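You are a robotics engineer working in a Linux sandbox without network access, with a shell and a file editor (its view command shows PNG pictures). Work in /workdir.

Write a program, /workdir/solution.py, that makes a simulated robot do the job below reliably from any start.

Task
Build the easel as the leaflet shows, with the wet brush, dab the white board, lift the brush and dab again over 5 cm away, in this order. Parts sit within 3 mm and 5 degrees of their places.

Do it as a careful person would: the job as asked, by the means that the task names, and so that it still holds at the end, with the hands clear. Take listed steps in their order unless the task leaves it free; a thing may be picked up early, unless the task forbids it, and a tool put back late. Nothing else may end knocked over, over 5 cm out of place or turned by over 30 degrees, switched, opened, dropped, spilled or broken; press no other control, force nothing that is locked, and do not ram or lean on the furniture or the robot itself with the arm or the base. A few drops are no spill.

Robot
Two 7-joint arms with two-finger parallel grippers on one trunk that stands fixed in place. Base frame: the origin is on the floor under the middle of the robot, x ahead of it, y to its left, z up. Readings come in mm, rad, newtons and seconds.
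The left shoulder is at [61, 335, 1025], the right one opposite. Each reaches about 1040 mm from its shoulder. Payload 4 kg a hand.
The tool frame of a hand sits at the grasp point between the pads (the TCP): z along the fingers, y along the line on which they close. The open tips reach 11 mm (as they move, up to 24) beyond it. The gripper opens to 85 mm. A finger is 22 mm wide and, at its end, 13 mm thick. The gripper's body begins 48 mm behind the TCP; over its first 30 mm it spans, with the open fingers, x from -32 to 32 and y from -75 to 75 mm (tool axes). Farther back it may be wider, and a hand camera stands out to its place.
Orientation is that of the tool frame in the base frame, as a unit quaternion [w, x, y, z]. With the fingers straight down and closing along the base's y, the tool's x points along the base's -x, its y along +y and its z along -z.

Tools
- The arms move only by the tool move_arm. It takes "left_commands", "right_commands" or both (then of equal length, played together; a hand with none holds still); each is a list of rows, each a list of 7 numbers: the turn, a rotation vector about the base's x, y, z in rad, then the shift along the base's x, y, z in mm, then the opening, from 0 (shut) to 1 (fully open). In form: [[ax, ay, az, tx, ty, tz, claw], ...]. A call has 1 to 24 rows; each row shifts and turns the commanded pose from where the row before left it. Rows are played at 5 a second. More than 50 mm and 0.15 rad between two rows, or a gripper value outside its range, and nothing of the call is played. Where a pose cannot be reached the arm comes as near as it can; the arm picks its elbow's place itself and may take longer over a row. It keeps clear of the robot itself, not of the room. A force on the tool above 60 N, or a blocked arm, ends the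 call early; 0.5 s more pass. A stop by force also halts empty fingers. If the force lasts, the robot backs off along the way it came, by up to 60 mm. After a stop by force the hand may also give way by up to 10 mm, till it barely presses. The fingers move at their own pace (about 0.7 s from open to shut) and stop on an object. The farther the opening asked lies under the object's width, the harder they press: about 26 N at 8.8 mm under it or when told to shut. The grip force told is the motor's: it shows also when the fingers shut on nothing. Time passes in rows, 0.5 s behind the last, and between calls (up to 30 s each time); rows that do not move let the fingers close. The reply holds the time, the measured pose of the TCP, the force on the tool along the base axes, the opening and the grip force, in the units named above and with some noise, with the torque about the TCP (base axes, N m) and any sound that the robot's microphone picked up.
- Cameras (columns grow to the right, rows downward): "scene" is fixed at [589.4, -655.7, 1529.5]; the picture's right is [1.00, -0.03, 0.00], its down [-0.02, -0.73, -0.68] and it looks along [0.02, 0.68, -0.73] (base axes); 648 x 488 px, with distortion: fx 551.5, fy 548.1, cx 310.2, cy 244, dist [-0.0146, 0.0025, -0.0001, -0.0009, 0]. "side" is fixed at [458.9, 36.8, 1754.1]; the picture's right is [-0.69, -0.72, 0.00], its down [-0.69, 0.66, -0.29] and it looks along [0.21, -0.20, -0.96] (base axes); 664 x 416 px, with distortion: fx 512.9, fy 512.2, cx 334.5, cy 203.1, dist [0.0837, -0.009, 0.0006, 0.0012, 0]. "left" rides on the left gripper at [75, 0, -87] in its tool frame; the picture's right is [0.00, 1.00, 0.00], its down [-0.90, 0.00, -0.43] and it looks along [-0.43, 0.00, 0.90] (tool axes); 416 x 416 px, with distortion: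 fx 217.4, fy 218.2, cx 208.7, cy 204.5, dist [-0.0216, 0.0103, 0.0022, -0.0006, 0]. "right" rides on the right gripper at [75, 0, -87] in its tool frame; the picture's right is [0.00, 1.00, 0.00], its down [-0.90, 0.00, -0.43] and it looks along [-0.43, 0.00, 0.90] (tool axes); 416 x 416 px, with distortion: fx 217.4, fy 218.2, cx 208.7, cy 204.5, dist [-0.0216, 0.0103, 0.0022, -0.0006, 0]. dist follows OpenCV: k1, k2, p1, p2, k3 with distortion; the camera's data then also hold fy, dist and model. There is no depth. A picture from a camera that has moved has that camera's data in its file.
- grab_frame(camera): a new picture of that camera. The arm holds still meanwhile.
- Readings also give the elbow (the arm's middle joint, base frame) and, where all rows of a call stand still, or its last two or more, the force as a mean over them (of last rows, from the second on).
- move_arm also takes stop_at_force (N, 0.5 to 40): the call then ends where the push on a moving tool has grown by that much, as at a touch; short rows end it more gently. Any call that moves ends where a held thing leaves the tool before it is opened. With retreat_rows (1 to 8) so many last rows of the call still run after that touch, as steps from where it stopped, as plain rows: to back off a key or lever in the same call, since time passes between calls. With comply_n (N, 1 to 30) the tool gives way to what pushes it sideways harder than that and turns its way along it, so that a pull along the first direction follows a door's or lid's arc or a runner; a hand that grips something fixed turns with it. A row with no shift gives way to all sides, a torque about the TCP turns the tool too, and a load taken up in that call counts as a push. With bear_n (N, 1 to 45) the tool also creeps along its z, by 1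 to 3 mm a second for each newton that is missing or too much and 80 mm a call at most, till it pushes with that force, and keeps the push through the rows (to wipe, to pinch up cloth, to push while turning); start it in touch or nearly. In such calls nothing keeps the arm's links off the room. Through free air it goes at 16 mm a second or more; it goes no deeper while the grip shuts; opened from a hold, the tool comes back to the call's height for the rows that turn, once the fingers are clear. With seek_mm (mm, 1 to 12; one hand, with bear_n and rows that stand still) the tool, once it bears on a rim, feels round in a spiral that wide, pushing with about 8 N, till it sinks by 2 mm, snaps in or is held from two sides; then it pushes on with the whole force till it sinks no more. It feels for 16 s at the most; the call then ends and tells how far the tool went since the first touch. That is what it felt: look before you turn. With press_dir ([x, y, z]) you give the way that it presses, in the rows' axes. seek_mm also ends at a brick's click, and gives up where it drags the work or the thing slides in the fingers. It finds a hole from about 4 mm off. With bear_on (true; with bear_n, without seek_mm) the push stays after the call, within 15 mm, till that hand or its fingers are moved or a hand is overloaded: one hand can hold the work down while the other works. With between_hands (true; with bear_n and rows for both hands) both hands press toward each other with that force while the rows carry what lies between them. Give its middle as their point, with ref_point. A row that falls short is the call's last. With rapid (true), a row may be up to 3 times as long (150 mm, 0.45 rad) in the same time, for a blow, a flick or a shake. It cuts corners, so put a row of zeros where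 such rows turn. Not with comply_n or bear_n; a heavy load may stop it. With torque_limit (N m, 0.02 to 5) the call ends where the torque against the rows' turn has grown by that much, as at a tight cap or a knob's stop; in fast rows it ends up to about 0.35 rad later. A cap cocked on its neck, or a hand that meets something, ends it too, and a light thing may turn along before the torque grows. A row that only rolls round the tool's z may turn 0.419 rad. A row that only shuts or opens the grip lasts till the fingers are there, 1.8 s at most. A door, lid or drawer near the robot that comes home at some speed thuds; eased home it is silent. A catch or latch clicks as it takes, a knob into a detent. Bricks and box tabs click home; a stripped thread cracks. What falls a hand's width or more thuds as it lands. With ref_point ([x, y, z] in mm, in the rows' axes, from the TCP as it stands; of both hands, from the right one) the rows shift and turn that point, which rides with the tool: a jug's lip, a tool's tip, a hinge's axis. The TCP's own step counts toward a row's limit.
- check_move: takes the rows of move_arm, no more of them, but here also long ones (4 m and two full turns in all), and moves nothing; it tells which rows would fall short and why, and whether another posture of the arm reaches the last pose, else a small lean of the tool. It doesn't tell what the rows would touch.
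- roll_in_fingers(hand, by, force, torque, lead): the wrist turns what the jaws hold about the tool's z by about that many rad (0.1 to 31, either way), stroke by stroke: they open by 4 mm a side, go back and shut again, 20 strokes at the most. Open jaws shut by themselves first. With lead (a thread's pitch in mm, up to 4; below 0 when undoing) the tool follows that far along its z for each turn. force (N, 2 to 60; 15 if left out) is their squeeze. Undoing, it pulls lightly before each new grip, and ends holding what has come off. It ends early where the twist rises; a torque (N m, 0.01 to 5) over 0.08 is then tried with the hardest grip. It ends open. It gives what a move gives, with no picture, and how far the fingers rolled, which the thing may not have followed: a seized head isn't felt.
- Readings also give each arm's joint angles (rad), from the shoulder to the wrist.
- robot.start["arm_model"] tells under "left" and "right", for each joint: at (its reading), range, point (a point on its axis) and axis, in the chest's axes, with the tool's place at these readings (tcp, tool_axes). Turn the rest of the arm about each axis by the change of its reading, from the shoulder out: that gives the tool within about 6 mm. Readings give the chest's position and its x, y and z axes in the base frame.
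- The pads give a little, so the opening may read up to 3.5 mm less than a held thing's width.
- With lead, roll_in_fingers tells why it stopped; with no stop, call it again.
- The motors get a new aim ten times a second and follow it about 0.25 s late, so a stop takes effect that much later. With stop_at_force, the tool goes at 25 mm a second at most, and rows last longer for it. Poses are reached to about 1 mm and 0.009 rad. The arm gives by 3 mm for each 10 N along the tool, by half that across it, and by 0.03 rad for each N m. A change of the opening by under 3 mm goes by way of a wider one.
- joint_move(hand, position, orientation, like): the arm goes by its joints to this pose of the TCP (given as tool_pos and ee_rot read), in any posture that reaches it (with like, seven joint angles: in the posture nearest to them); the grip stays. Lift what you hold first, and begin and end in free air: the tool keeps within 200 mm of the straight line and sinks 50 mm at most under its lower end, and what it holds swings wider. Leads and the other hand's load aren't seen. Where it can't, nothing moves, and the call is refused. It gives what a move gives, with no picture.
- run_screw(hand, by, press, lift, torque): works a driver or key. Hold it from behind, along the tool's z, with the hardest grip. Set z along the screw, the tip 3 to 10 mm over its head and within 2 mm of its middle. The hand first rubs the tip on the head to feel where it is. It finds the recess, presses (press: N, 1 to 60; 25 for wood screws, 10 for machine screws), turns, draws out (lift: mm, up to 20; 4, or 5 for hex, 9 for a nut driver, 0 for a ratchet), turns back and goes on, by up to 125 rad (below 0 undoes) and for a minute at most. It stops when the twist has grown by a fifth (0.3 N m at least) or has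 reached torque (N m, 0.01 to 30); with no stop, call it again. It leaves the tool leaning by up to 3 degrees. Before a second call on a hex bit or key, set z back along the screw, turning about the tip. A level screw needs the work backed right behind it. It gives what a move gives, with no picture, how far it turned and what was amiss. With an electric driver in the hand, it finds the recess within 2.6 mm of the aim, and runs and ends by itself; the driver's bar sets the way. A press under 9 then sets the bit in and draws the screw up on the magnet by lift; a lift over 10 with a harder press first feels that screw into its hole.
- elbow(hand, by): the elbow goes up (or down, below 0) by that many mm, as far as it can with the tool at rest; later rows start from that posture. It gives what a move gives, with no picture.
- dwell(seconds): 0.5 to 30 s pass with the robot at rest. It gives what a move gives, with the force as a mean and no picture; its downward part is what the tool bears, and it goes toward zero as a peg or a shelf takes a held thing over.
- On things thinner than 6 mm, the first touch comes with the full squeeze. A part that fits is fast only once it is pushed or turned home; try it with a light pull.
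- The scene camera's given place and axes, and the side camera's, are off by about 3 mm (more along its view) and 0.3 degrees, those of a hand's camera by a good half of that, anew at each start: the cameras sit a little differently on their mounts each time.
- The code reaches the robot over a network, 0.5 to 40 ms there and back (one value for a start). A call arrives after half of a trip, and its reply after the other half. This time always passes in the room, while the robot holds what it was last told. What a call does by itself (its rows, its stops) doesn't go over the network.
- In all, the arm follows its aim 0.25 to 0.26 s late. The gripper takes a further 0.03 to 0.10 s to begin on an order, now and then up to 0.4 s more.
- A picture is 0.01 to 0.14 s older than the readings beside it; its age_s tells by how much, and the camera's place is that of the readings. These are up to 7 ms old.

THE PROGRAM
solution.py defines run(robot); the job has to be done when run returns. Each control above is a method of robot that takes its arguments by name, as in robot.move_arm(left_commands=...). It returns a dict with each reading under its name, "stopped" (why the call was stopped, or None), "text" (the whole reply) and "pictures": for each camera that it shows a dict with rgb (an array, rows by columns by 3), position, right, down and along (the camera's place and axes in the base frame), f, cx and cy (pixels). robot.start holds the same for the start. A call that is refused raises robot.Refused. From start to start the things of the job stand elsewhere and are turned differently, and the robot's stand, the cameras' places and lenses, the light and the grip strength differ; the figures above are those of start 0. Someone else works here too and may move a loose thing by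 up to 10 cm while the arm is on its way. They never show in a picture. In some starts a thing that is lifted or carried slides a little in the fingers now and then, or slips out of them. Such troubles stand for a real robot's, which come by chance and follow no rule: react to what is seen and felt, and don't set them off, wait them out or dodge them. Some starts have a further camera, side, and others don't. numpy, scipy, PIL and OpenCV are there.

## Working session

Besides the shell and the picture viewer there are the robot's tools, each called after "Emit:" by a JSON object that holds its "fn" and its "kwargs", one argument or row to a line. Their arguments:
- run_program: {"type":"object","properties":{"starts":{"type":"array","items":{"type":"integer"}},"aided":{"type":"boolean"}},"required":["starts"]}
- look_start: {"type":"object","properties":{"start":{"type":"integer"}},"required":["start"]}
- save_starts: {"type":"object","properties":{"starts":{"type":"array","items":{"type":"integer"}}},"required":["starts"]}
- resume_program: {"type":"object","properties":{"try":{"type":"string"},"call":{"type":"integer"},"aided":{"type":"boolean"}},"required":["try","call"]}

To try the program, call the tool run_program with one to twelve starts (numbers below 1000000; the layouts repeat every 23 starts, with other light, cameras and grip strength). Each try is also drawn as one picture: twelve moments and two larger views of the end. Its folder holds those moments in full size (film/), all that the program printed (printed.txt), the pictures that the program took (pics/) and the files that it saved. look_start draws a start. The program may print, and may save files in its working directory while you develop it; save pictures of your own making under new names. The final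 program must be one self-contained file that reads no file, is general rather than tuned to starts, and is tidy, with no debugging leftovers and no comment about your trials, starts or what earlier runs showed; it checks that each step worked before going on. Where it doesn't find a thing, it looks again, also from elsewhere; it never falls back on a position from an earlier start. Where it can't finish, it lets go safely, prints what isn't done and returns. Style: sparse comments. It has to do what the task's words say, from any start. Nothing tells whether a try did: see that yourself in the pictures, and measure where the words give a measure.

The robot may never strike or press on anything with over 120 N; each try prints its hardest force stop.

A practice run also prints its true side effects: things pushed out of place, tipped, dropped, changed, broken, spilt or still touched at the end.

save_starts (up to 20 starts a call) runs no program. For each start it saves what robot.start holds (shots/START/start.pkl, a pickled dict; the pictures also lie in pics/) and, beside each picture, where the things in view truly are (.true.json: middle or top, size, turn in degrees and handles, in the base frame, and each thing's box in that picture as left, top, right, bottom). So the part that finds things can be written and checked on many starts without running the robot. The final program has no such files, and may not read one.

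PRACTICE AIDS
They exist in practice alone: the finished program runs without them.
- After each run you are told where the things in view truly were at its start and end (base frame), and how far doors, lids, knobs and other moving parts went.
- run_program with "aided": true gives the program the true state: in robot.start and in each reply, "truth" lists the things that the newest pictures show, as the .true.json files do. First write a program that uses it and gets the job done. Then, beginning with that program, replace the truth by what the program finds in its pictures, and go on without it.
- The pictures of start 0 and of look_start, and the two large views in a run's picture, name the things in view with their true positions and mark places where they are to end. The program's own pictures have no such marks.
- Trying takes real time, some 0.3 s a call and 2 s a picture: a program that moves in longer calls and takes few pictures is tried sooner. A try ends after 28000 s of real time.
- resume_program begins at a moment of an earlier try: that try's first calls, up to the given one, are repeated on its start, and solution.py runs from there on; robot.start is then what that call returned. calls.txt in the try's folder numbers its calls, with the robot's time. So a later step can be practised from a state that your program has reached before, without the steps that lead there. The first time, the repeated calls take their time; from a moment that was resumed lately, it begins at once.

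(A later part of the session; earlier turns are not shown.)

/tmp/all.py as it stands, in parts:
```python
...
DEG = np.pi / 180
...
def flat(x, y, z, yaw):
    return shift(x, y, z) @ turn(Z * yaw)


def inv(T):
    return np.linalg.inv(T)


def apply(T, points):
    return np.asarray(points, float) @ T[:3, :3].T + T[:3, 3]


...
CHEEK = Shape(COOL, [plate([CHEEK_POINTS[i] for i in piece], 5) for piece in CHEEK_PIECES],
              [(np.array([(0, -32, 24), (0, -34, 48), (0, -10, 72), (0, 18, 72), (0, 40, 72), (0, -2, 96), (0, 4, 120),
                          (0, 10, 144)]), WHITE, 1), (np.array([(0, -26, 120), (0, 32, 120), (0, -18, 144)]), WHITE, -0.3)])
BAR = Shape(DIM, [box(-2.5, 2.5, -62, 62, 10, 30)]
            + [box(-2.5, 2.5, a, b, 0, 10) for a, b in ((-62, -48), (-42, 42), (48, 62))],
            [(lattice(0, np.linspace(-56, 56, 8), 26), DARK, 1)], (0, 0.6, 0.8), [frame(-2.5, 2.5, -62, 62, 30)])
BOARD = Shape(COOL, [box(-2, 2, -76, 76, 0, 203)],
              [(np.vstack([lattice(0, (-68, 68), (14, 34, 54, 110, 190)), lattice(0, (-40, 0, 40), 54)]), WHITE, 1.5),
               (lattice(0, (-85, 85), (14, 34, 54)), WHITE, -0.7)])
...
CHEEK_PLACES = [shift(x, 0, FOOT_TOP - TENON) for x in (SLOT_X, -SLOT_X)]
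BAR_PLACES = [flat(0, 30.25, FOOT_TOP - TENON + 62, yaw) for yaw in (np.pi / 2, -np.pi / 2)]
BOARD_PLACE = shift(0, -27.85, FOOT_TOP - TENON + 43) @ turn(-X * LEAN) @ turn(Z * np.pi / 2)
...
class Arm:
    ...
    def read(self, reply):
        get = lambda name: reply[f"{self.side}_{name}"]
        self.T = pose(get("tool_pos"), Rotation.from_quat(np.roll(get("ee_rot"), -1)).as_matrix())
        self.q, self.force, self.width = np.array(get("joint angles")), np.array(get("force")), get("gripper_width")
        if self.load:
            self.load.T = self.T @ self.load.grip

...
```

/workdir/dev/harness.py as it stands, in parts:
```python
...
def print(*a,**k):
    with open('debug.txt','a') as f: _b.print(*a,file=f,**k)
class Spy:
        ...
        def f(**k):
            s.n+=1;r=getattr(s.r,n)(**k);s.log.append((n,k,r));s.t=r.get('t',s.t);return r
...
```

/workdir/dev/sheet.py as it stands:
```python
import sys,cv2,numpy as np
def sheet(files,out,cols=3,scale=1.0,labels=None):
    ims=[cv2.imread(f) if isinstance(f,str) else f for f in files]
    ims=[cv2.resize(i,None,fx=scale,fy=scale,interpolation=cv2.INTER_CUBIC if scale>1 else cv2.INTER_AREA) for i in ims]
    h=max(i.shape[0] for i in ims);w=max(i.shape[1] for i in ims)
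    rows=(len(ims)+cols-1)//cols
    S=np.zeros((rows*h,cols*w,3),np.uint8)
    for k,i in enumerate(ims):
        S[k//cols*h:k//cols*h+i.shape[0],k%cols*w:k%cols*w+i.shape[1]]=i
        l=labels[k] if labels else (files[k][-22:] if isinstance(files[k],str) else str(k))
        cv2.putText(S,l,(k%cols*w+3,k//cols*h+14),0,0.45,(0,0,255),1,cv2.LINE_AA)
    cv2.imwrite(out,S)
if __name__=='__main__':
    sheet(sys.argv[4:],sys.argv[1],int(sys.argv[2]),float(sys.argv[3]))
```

View /workdir/out/marks.png

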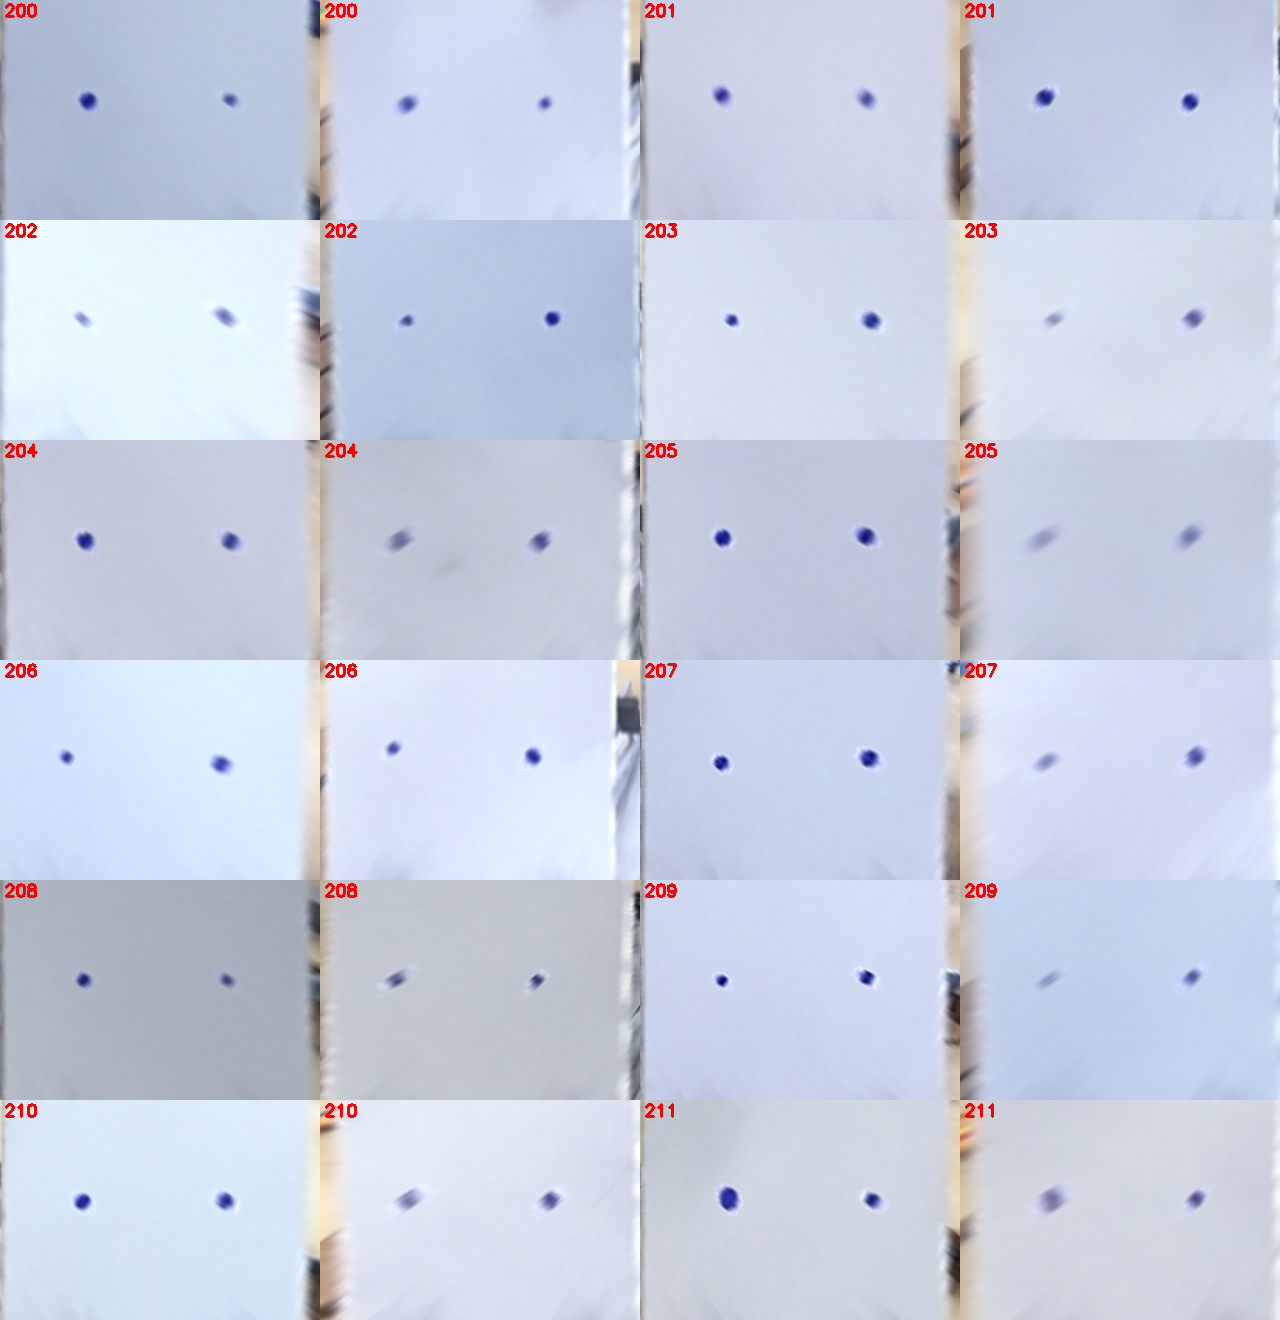

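Emit:
{"fn": "run_program", "kwargs": {
  "starts": [212,213,214,215,216,217,218,219,220,221,222]
}}

```text
start 212: the program ran to its end; ended at 795 s after 352 calls; force stops 0; side effects: none; picture: runs/048_start212/film.png
truly, at the start (base frame, mm): easel foot middle [675.0, 13.0, 752.0], turned -1.0 degrees; easel cheek middle [647.0, 243.0, 827.0], turned -79.0 degrees; easel cheek middle [655.0, 202.0, 827.0], turned -79.0 degrees; cross bar middle [662.0, 161.0, 764.0], turned 11.0 degrees; white board middle [805.0, -140.0, 848.0], turned -90.0 degrees; wet brush middle [572.0, -187.0, 768.0], turned -103.0 degrees; easel parts holder middle [654.0, 202.0, 749.0], turned -79.0 degrees; mini canvas middle [600.0, 435.0, 748.0], turned -85.0 degrees; brush rest middle [572.0, -187.0, 755.0], turned -103.0 degrees; paint set middle [710.0, 425.0, 749.0], turned -94.0 degrees; mixing slab middle [695.0, -195.0, 746.0], turned -90.0 degrees; grey joint bracket middle [575.0, -400.0, 756.0], turned -90.0 degrees; leaflet middle [896.0, 202.0, 873.0], turned -88.0 degrees
truly, at the end (base frame, mm): easel foot middle [589.0, 18.0, 752.0], turned -100.0 degrees; easel cheek middle [597.0, 62.0, 828.0], turned -99.0 degrees; easel cheek middle [582.0, -27.0, 828.0], turned -99.0 degrees; cross bar middle [618.0, 13.0, 824.0], turned 80.0 degrees; white board middle [587.0, 18.0, 888.0], turned -100.0 degrees; wet brush middle [573.0, -186.0, 768.0], turned -103.0 degrees; grey joint bracket middle [575.0, -485.0, 756.0], turned -90.0 degrees; grey joint bracket middle [575.0, -400.0, 756.0], turned -90.0 degrees; arm turntable middle [590.0, -595.0, 753.0], turned -90.0 degrees; blue servo middle [685.0, -505.0, 760.0], turned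 -90.0 degrees; blue servo middle [685.0, -415.0, 760.0], turned -90.0 degrees; blue servo middle [705.0, -595.0, 760.0], turned -90.0 degrees; mini canvas middle [600.0, 435.0, 748.0], turned -85.0 degrees; short link middle [794.0, -480.0, 781.0], turned -90.0 degrees; long link middle [794.0, -415.0, 790.0], turned -90.0 degrees

start 213: the program ran to its end; ended at 713 s after 354 calls; force stops 0; side effects: none; picture: runs/048_start213/film.png
truly, at the start (base frame, mm): easel foot middle [697.0, -3.0, 752.0], turned -90.0 degrees; easel cheek middle [717.0, 247.0, 827.0], turned -93.0 degrees; easel cheek middle [714.0, 205.0, 827.0], turned -93.0 degrees; cross bar middle [711.0, 163.0, 764.0], turned -3.0 degrees; white board middle [800.0, -193.0, 848.0], turned -85.0 degrees; wet brush middle [555.0, -226.0, 768.0], turned -115.0 degrees; brush rest middle [555.0, -226.0, 755.0], turned -115.0 degrees; mixing slab middle [695.0, -195.0, 746.0], turned -90.0 degrees
truly, at the end (base frame, mm): easel foot middle [622.0, 36.0, 752.0], turned -99.0 degrees; easel cheek middle [631.0, 80.0, 828.0], turned -99.0 degrees; easel cheek middle [616.0, -9.0, 828.0], turned -99.0 degrees; cross bar middle [652.0, 31.0, 824.0], turned 80.0 degrees; white board middle [621.0, 35.0, 888.0], turned -100.0 degrees; wet brush middle [560.0, -218.0, 768.0], turned -114.0 degrees; mini canvas middle [600.0, 435.0, 748.0], turned -85.0 degrees; paint set middle [710.0, 425.0, 749.0], turned -94.0 degrees; arm turntable middle [590.0, -595.0, 753.0], turned -90.0 degrees; grey joint bracket middle [575.0, -485.0, 756.0], turned -90.0 degrees

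start 214: the program ran to its end; ended at 644 s after 316 calls; force stops 0; side effects: none; picture: runs/048_start214/film.png
truly, at the start (base frame, mm): easel foot middle [602.0, 4.0, 752.0], turned -16.0 degrees; easel cheek middle [656.0, 228.0, 827.0], turned -61.0 degrees; easel cheek middle [676.0, 192.0, 827.0], turned -61.0 degrees; cross bar middle [696.0, 155.0, 764.0], turned 29.0 degrees; white board middle [840.0, -238.0, 848.0], turned -111.0 degrees; wet brush middle [592.0, -225.0, 768.0], turned -99.0 degrees; brush rest middle [592.0, -225.0, 755.0], turned -99.0 degrees; mixing slab middle [695.0, -195.0, 746.0], turned -90.0 degrees; grey joint bracket middle [575.0, -400.0, 756.0], turned -90.0 degrees
truly, at the end (base frame, mm): easel foot middle [571.0, -5.0, 752.0], turned -95.0 degrees; easel cheek middle [576.0, 40.0, 828.0], turned -95.0 degrees; easel cheek middle [569.0, -50.0, 828.0], turned -95.0 degrees; cross bar middle [601.0, -8.0, 824.0], turned 85.0 degrees; white board middle [571.0, -5.0, 888.0], turned -95.0 degrees; wet brush middle [592.0, -225.0, 768.0], turned -100.0 degrees; grey joint bracket middle [575.0, -485.0, 756.0], turned -90.0 degrees; grey joint bracket middle [575.0, -400.0, 756.0], turned -90.0 degrees; mini canvas middle [600.0, 435.0, 748.0], turned -85.0 degrees; arm turntable middle [590.0, -595.0, 753.0], turned -90.0 degrees; blue servo middle [685.0, -505.0, 760.0], turned -90.0 degrees; blue servo middle [685.0, -415.0, 760.0], turned -90.0 degrees; blue servo middle [705.0, -595.0, 760.0], turned -90.0 degrees; paint set middle [710.0, 425.0, 749.0], turned -94.0 degrees; brush rest middle [592.0, -225.0, 755.0], turned -99.0 degrees; short link middle [794.0, -480.0, 781.0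], turned -90.0 degrees

start 215: the program ran to its end; ended at 734 s after 358 calls; force stops 0; side effects: none; picture: runs/048_start215/film.png
truly, at the start (base frame, mm): easel foot middle [695.0, -32.0, 752.0], turned -178.0 degrees; easel cheek middle [613.0, 175.0, 827.0], turned -89.0 degrees; easel cheek middle [613.0, 133.0, 827.0], turned -89.0 degrees; cross bar middle [613.0, 91.0, 764.0], turned 1.0 degrees; white board middle [823.0, -278.0, 848.0], turned -126.0 degrees; wet brush middle [555.0, -250.0, 768.0], turned -98.0 degrees; brush rest middle [555.0, -250.0, 755.0], turned -98.0 degrees
truly, at the end (base frame, mm): easel foot middle [562.0, -57.0, 752.0], turned -89.0 degrees; easel cheek middle [563.0, -12.0, 828.0], turned -89.0 degrees; easel cheek middle [564.0, -102.0, 828.0], turned -89.0 degrees; cross bar middle [592.0, -57.0, 824.0], turned -89.0 degrees; white board middle [561.0, -57.0, 888.0], turned -89.0 degrees; wet brush middle [554.0, -262.0, 768.0], turned -98.0 degrees; mini canvas middle [600.0, 385.0, 748.0], turned -85.0 degrees; grey joint bracket middle [575.0, -535.0, 756.0], turned -90.0 degrees; arm turntable middle [590.0, -645.0, 753.0], turned -90.0 degrees; grey joint bracket middle [575.0, -450.0, 756.0], turned -90.0 degrees; paint set middle [710.0, 375.0, 749.0], turned -94.0 degrees; blue servo middle [685.0, -555.0, 760.0], turned -90.0 degrees
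Setback: the cross bar slipped out of the fingers.

start 216: the program ran to its end; ended at 729 s after 357 calls; force stops 0; side effects: none; picture: runs/048_start216/film.png
truly, at the start (base frame, mm): easel foot middle [689.0, -33.0, 752.0], turned 85.0 degrees; easel cheek middle [676.0, 214.0, 827.0], turned -97.0 degrees; easel cheek middle [670.0, 172.0, 827.0], turned -97.0 degrees; cross bar middle [664.0, 130.0, 764.0], turned -7.0 degrees; white board middle [854.0, -189.0, 848.0], turned -93.0 degrees; wet brush middle [620.0, -265.0, 768.0], turned -72.0 degrees; brush rest middle [621.0, -265.0, 755.0], turned -72.0 degrees; easel parts holder middle [669.0, 172.0, 749.0], turned -97.0 degrees
truly, at the end (base frame, mm): easel foot middle [614.0, -19.0, 752.0], turned -90.0 degrees; easel cheek middle [615.0, 26.0, 828.0], turned -91.0 degrees; easel cheek middle [615.0, -64.0, 828.0], turned -91.0 degrees; cross bar middle [644.0, -20.0, 824.0], turned -90.0 degrees; white board middle [613.0, -20.0, 888.0], turned -91.0 degrees; wet brush middle [624.0, -275.0, 768.0], turned -73.0 degrees; grey joint bracket middle [625.0, -535.0, 756.0], turned -90.0 degrees; grey joint bracket middle [625.0, -450.0, 756.0], turned -90.0 degrees; arm turntable middle [640.0, -645.0, 753.0], turned -90.0 degrees; blue servo middle [735.0, -465.0, 760.0], turned -90.0 degrees; blue servo middle [735.0, -555.0, 760.0], turned -90.0 degrees; brush rest middle [621.0, -265.0, 755.0], turned -72.0 degrees

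start 217: the program ran to its end; ended at 903 s after 423 calls; force stops 0; side effects: none; picture: runs/048_start217/film.png
truly, at the start (base frame, mm): easel foot middle [654.0, 18.0, 752.0], turned 90.0 degrees; easel cheek middle [695.0, 248.0, 827.0], turned -106.0 degrees; easel cheek middle [683.0, 208.0, 827.0], turned -106.0 degrees; cross bar middle [670.0, 168.0, 764.0], turned -16.0 degrees; white board middle [806.0, -225.0, 848.0], turned -108.0 degrees; wet brush middle [561.0, -133.0, 768.0], turned -94.0 degrees; brush rest middle [561.0, -133.0, 755.0], turned -94.0 degrees; easel parts holder middle [682.0, 208.0, 749.0], turned -106.0 degrees; mixing slab middle [695.0, -195.0, 746.0], turned -90.0 degrees; grey joint bracket middle [575.0, -400.0, 756.0], turned -90.0 degrees
truly, at the end (base frame, mm): easel foot middle [565.0, 62.0, 752.0], turned -92.0 degrees; easel cheek middle [567.0, 108.0, 828.0], turned -92.0 degrees; easel cheek middle [564.0, 17.0, 828.0], turned -91.0 degrees; cross bar middle [595.0, 62.0, 824.0], turned -92.0 degrees; white board middle [564.0, 61.0, 888.0], turned -92.0 degrees; wet brush middle [562.0, -126.0, 768.0], turned -95.0 degrees; grey joint bracket middle [575.0, -485.0, 756.0], turned -90.0 degrees; grey joint bracket middle [575.0, -400.0, 756.0], turned -90.0 degrees; arm turntable middle [590.0, -595.0, 753.0], turned -90.0 degrees; blue servo middle [685.0, -505.0, 760.0], turned -90.0 degrees; blue servo middle [685.0, -415.0, 760.0], turned -90.0 degrees; blue servo middle [705.0, -595.0, 760.0], turned -90.0 degrees; mini canvas middle [600.0, 435.0, 748.0], turned -85.0 degrees; short link middle [794.0, -480.0, 781.0], turned -90.0 degrees; long link middle [794.0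, -415.0, 790.0], turned -90.0 degrees
Setback: the cross bar slipped out of the fingers.

start 218: the program ran to its end; ended at 747 s after 356 calls; force stops 0; side effects: none; picture: runs/048_start218/film.png
truly, at the start (base frame, mm): easel foot middle [624.0, 18.0, 752.0], turned -60.0 degrees; easel cheek middle [647.0, 268.0, 827.0], turned -113.0 degrees; easel cheek middle [630.0, 229.0, 827.0], turned -113.0 degrees; cross bar middle [613.0, 191.0, 764.0], turned -23.0 degrees; white board middle [818.0, -227.0, 848.0], turned -112.0 degrees; wet brush middle [558.0, -230.0, 768.0], turned -61.0 degrees; brush rest middle [558.0, -230.0, 755.0], turned -61.0 degrees; easel parts holder middle [629.0, 230.0, 749.0], turned -113.0 degrees; grey joint bracket middle [575.0, -400.0, 756.0], turned -90.0 degrees; mixing slab middle [695.0, -195.0, 746.0], turned -90.0 degrees
truly, at the end (base frame, mm): easel foot middle [578.0, 19.0, 752.0], turned -98.0 degrees; easel cheek middle [586.0, 63.0, 828.0], turned -98.0 degrees; easel cheek middle [573.0, -26.0, 828.0], turned -98.0 degrees; cross bar middle [608.0, 14.0, 824.0], turned -99.0 degrees; white board middle [577.0, 18.0, 888.0], turned -99.0 degrees; wet brush middle [553.0, -223.0, 768.0], turned -61.0 degrees; grey joint bracket middle [575.0, -485.0, 756.0], turned -90.0 degrees; grey joint bracket middle [575.0, -400.0, 756.0], turned -90.0 degrees; arm turntable middle [590.0, -595.0, 753.0], turned -90.0 degrees; blue servo middle [685.0, -505.0, 760.0], turned -90.0 degrees; blue servo middle [685.0, -415.0, 760.0], turned -90.0 degrees; blue servo middle [705.0, -595.0, 760.0], turned -90.0 degrees; mini canvas middle [600.0, 435.0, 748.0], turned -85.0 degrees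; brush rest middle [558.0, -230.0, 755.0], turned -61.0 degrees; short link middle [794.0, -480.0, 781.0], turned -90.0 degrees; long link middle [794.0, -415.0, 790.0], turned -90.0 degrees

start 219: the program ran to its end; ended at 655 s after 344 calls; force stops 0; side effects: none; picture: runs/048_start219/film.png
truly, at the start (base frame, mm): easel foot middle [694.0, 66.0, 752.0], turned 71.0 degrees; easel cheek middle [707.0, 313.0, 827.0], turned -73.0 degrees; easel cheek middle [719.0, 272.0, 827.0], turned -73.0 degrees; cross bar middle [730.0, 232.0, 764.0], turned 17.0 degrees; white board middle [893.0, -163.0, 848.0], turned -55.0 degrees; wet brush middle [620.0, -173.0, 768.0], turned -91.0 degrees; easel parts holder middle [718.0, 272.0, 749.0], turned -73.0 degrees; brush rest middle [620.0, -173.0, 755.0], turned -91.0 degrees; mini canvas middle [650.0, 485.0, 748.0], turned -85.0 degrees; grey joint bracket middle [625.0, -350.0, 756.0], turned -90.0 degrees; paint set middle [760.0, 475.0, 749.0], turned -94.0 degrees
truly, at the end (base frame, mm): easel foot middle [630.0, 78.0, 752.0], turned -96.0 degrees; easel cheek middle [636.0, 123.0, 828.0], turned -96.0 degrees; easel cheek middle [626.0, 33.0, 828.0], turned -96.0 degrees; cross bar middle [660.0, 75.0, 824.0], turned 84.0 degrees; white board middle [629.0, 80.0, 888.0], turned -96.0 degrees; wet brush middle [620.0, -185.0, 768.0], turned -92.0 degrees; mini canvas middle [650.0, 485.0, 748.0], turned -85.0 degrees; arm turntable middle [640.0, -545.0, 753.0], turned -90.0 degrees; grey joint bracket middle [625.0, -435.0, 756.0], turned -90.0 degrees; paint set middle [760.0, 475.0, 749.0], turned -94.0 degrees

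start 220: the program ran to its end; ended at 594 s after 272 calls; force stops 0; side effects: none; picture: runs/048_start220/film.png
truly, at the start (base frame, mm): easel foot middle [653.0, 14.0, 752.0], turned -8.0 degrees; easel cheek middle [612.0, 242.0, 827.0], turned -88.0 degrees; easel cheek middle [613.0, 200.0, 827.0], turned -88.0 degrees; cross bar middle [614.0, 158.0, 764.0], turned 2.0 degrees; white board middle [829.0, -160.0, 848.0], turned -85.0 degrees; wet brush middle [578.0, -181.0, 768.0], turned -83.0 degrees; easel parts holder middle [612.0, 200.0, 749.0], turned -88.0 degrees; mini canvas middle [600.0, 435.0, 748.0], turned -85.0 degrees; paint set middle [710.0, 425.0, 749.0], turned -94.0 degrees; brush rest middle [578.0, -181.0, 755.0], turned -83.0 degrees; mixing slab middle [695.0, -195.0, 746.0], turned -90.0 degrees; grey joint bracket middle [575.0, -400.0, 756.0], turned -90.0 degrees
truly, at the end (base frame, mm): easel foot middle [570.0, 4.0, 752.0], turned -85.0 degrees; easel cheek middle [568.0, 49.0, 828.0], turned -86.0 degrees; easel cheek middle [575.0, -41.0, 828.0], turned -86.0 degrees; cross bar middle [600.0, 7.0, 824.0], turned -86.0 degrees; white board middle [569.0, 3.0, 888.0], turned -86.0 degrees; wet brush middle [580.0, -190.0, 768.0], turned -83.0 degrees; grey joint bracket middle [575.0, -485.0, 756.0], turned -90.0 degrees; grey joint bracket middle [575.0, -400.0, 756.0], turned -90.0 degrees; mini canvas middle [600.0, 435.0, 748.0], turned -85.0 degrees; arm turntable middle [590.0, -595.0, 753.0], turned -90.0 degrees; blue servo middle [685.0, -505.0, 760.0], turned -90.0 degrees; blue servo middle [705.0, -595.0, 760.0], turned -90.0 degrees; paint set middle [710.0, 425.0, 749.0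], turned -94.0 degrees; short link middle [794.0, -480.0, 781.0], turned -90.0 degrees; long link middle [794.0, -415.0, 790.0], turned -90.0 degrees

start 221: the program ran to its end; ended at 728 s after 355 calls; force stops 0; side effects: none; picture: runs/048_start221/film.png
truly, at the start (base frame, mm): easel foot middle [657.0, 137.0, 752.0], turned 91.0 degrees; easel cheek middle [630.0, 342.0, 827.0], turned -79.0 degrees; easel cheek middle [638.0, 301.0, 827.0], turned -79.0 degrees; cross bar middle [645.0, 259.0, 764.0], turned 11.0 degrees; white board middle [816.0, 36.0, 848.0], turned -93.0 degrees; wet brush middle [592.0, -51.0, 768.0], turned -80.0 degrees; arm turntable middle [590.0, -495.0, 753.0], turned -90.0 degrees; grey joint bracket middle [575.0, -385.0, 756.0], turned -90.0 degrees; easel parts holder middle [637.0, 301.0, 749.0], turned -79.0 degrees; test stand middle [640.0, -716.0, 841.0], turned -90.0 degrees; blue servo middle [705.0, -495.0, 760.0], turned -90.0 degrees; blue servo middle [685.0, -405.0, 760.0], turned -90.0 degrees; grey joint bracket middle [575.0, -300.0, 756.0], turned -90.0 degrees; mini canvas middle [600.0, 535.0, 748.0], turned -85.0 degrees; forearm link middle [794.0, -499.0, 768.0], turned -90.0 degrees; blue servo middle [685.0, -315.0, 760.0], turned -90.0 degrees
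truly, at the end (base frame, mm): easel foot middle [618.0, 108.0, 752.0], turned -105.0 degrees; easel cheek middle [631.0, 152.0, 828.0], turned -105.0 degrees; easel cheek middle [608.0, 64.0, 828.0], turned -105.0 degrees; cross bar middle [647.0, 101.0, 824.0], turned 75.0 degrees; white board middle [618.0, 109.0, 888.0], turned -105.0 degrees; wet brush middle [593.0, -52.0, 768.0], turned -80.0 degrees; mini canvas middle [600.0, 535.0, 748.0], turned -85.0 degrees; paint set middle [710.0, 525.0, 749.0], turned -94.0 degrees; easel parts holder middle [637.0, 301.0, 749.0], turned -79.0 degrees; arm turntable middle [590.0, -495.0, 753.0], turned -90.0 degrees; test stand middle [640.0, -716.0, 841.0], turned -90.0 degrees; grey joint bracket middle [575.0, -385.0, 756.0], turned -90.0 degrees

start 222: the program ran to its end; ended at 882 s after 429 calls; force stops 0; side effects: none; picture: runs/048_start222/film.png
truly, at the start (base frame, mm): easel foot middle [713.0, -129.0, 752.0], turned 80.0 degrees; easel cheek middle [701.0, 158.0, 827.0], turned -76.0 degrees; easel cheek middle [711.0, 118.0, 827.0], turned -76.0 degrees; cross bar middle [720.0, 77.0, 764.0], turned 14.0 degrees; white board middle [847.0, -246.0, 848.0], turned -93.0 degrees; wet brush middle [570.0, -186.0, 768.0], turned -77.0 degrees; brush rest middle [570.0, -186.0, 755.0], turned -77.0 degrees; mini canvas middle [600.0, 335.0, 748.0], turned -85.0 degrees; easel parts holder middle [710.0, 117.0, 749.0], turned -76.0 degrees
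truly, at the end (base frame, mm): easel foot middle [563.0, 3.0, 752.0], turned -89.0 degrees; easel cheek middle [563.0, 48.0, 828.0], turned -88.0 degrees; easel cheek middle [566.0, -42.0, 828.0], turned -88.0 degrees; cross bar middle [593.0, 3.0, 824.0], turned 92.0 degrees; white board middle [562.0, 2.0, 888.0], turned -88.0 degrees; wet brush middle [572.0, -195.0, 768.0], turned -77.0 degrees; grey joint bracket middle [575.0, -585.0, 756.0], turned -90.0 degrees; mini canvas middle [600.0, 335.0, 748.0], turned -85.0 degrees; grey joint bracket middle [575.0, -500.0, 756.0], turned -90.0 degrees; arm turntable middle [590.0, -695.0, 753.0], turned -90.0 degrees; paint set middle [710.0, 325.0, 749.0], turned -94.0 degrees
```

```bash
cd /workdir; for d in runs/048*; do echo "$d: $(cat $d/printed.txt)"; done; python dev/judge.py 048
```

```text
runs/048_start212: 
runs/048_start213: 
runs/048_start214: 
runs/048_start215: Setback: the cross bar slipped out of the fingers.
runs/048_start216: 
runs/048_start217: Setback: the cross bar slipped out of the fingers.
runs/048_start218: 
runs/048_start219: 
runs/048_start220: 
runs/048_start221: 
runs/048_start222: 
212 fit 0.76 foot [587.8  14.6 -99.6] | gap 73 (0.83,0.67) | gap 72 (0.48,0.78)
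213 fit 0.21 foot [619.5  21.8 -99.3] | gap 71 (0.57,0.65) | gap 70 (0.28,0.50)
214 fit 0.72 foot [571.9  -4.6 -94.6] | gap 71 (0.59,0.62) | gap 72 (0.19,0.39)
215 fit 0.35 foot [562.5 -49.  -90.5] | gap 68 (0.72,0.68) | gap 73 (0.53,0.77)
216 fit 0.69 foot [614.4 -18.8 -90.4] | gap 72 (0.67,0.36) | gap 72 (0.75,0.74)
217 fit 0.78 foot [563.4  62.1 -91.8] | gap 71 (0.66,0.74) | gap 72 (0.51,0.70)
218 fit 0.79 foot [578.7  19.7 -98.4] | gap 75 (0.81,0.81) | gap 75 (0.24,0.38)
219 fit 0.66 foot [629.   80.7 -96. ] | gap 73 (0.74,0.55) | gap 74 (0.80,0.84)
220 fit 0.76 foot [571.7   4.9 -85.5] | gap 72 (0.63,0.48) | gap 72 (0.52,0.56)
221 fit 0.53 foot [ 619.   109.4 -104.8] | gap 72 (0.56,0.54) | gap 70 (0.20,0.31)
222 fit 0.61 foot [563.8   2.4 -88.6] | gap 72 (0.79,0.70) | gap 73 (0.87,0.84)
```

View /workdir/out/marks.png

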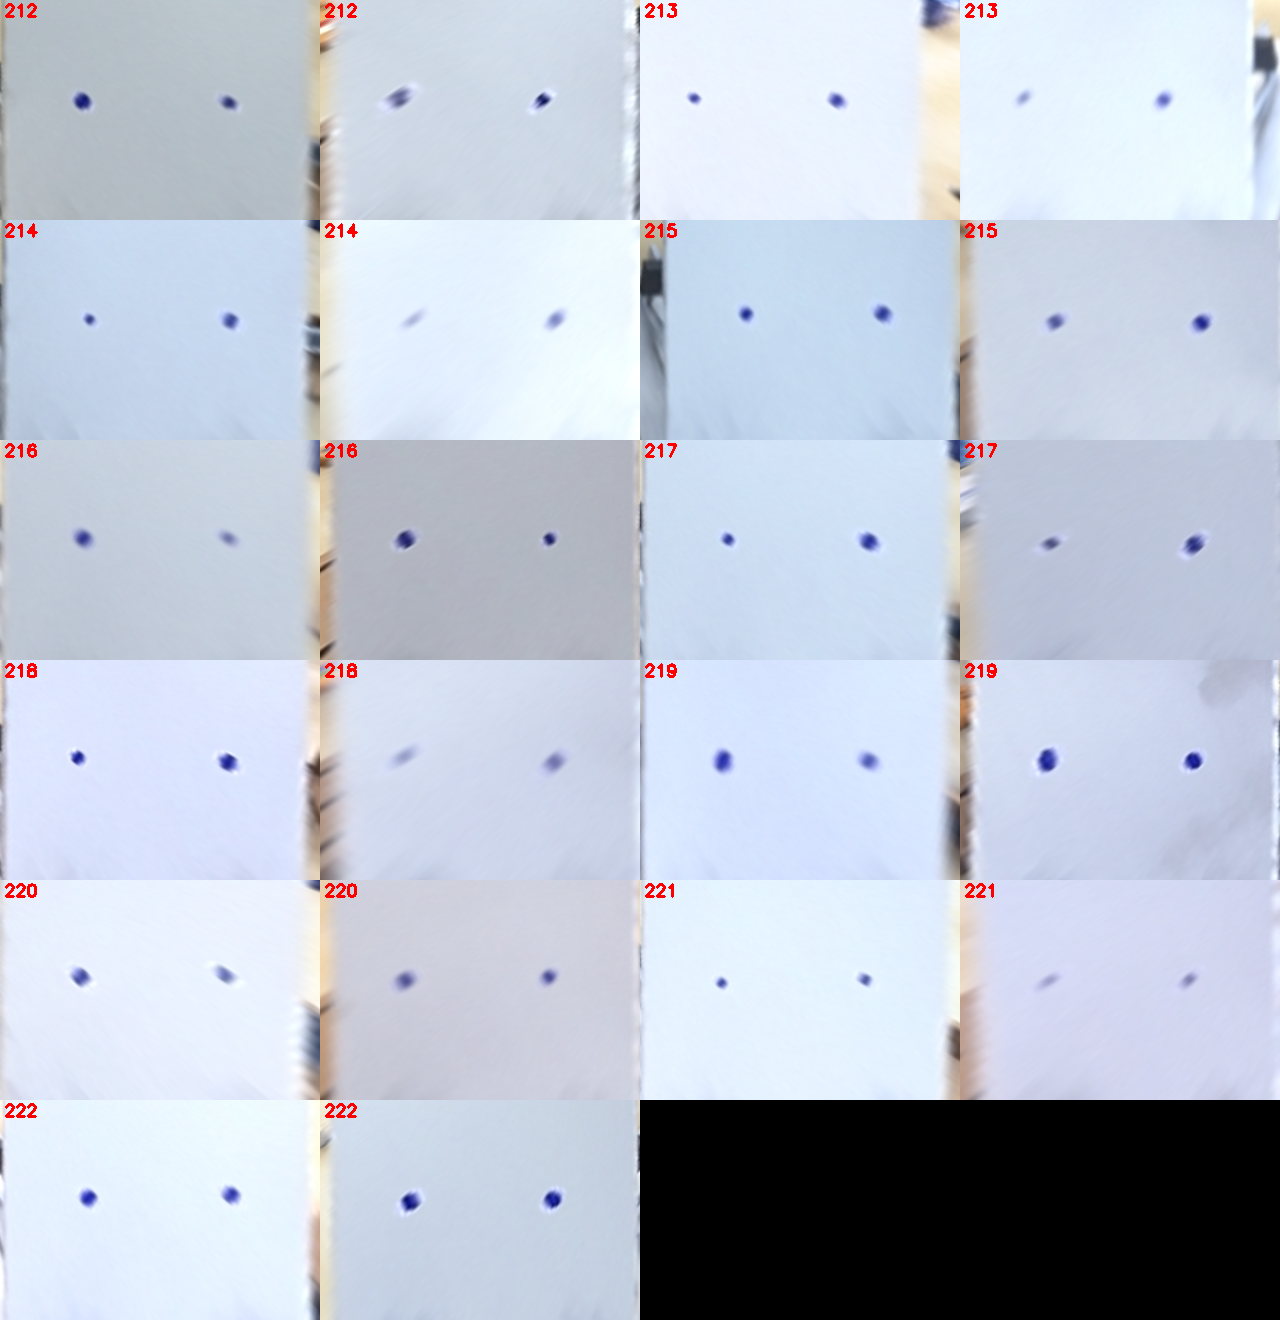

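```bash
cd /workdir; cat > /tmp/chk.py <<'EOF'
exec(open('/workdir/dev/off.py').read())
D={212:((589,18,-100),(597,62),(582,-27),(618,13),(587,18)),213:((622,36,-99),(631,80),(616,-9),(652,31),(621,35)),214:((571,-5,-95),(576,40),(569,-50),(601,-8),(571,-5)),
215:((562,-57,-89),(563,-12),(564,-102),(592,-57),(561,-57)),216:((614,-19,-90),(615,26),(615,-64),(644,-20),(613,-20)),217:((565,62,-92),(567,108),(564,17),(595,62),(564,61)),
218:((578,19,-98),(586,63),(573,-26),(608,14),(577,18)),219:((630,78,-96),(636,123),(626,33),(660,75),(629,80)),220:((570,4,-85),(568,49),(575,-41),(600,7),(569,3)),
221:((618,108,-105),(631,152),(608,64),(647,101),(618,109)),222:((563,3,-89),(563,48),(566,-42),(593,3),(562,2))}
print('places',apply(CHEEK_PLACES[0],CHEEK.centre),apply(BAR_PLACES[0],BAR.centre),apply(BOARD_PLACE,BOARD.centre))
for k,(f,*ps) in D.items():
    F=flat(f[0],f[1],740,f[2]*DEG)
    print(k,*[apply(inv(F),np.r_[p,0.])[:2].round(1) for p in ps])
EOF
python /tmp/chk.py
```

```text
places [45.  1. 87.] [ 0.   30.25 83.  ] [  0.    -1.58 147.04]
212 [-44.7   0.2] [45.5  0.9] [-0.1 29.4] [ 0.3 -2. ]
213 [-44.9   2. ] [45.4  1.1] [ 0.2 30.4] [ 1.1 -0.8]
214 [-45.3   1.1] [45.   1.9] [ 0.4 30.1] [-0.  0.]
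215 [-45.    1.8] [45.   1.2] [ 0.5 30. ] [-0. -1.]
216 [-45.   1.] [45.  1.] [ 1. 30.] [ 1. -1.]
217 [-46.    0.4] [45.   0.6] [-1. 30.] [ 1. -1.]
218 [-44.7   1.8] [45.3  1.3] [ 0.8 30.4] [ 1.1 -0.9]
219 [-45.4   1.3] [45.2  0.7] [-0.2 30.1] [-1.9 -1.2]
220 [-45.    1.9] [45.3  1.1] [-0.4 30.1] [ 0.9 -1.1]
221 [-45.9   1.2] [45.1  1.7] [-0.7 29.8] [-1.  -0.3]
222 [-45.    0.8] [45.   2.2] [ 0.5 30. ] [ 1. -1.]
```

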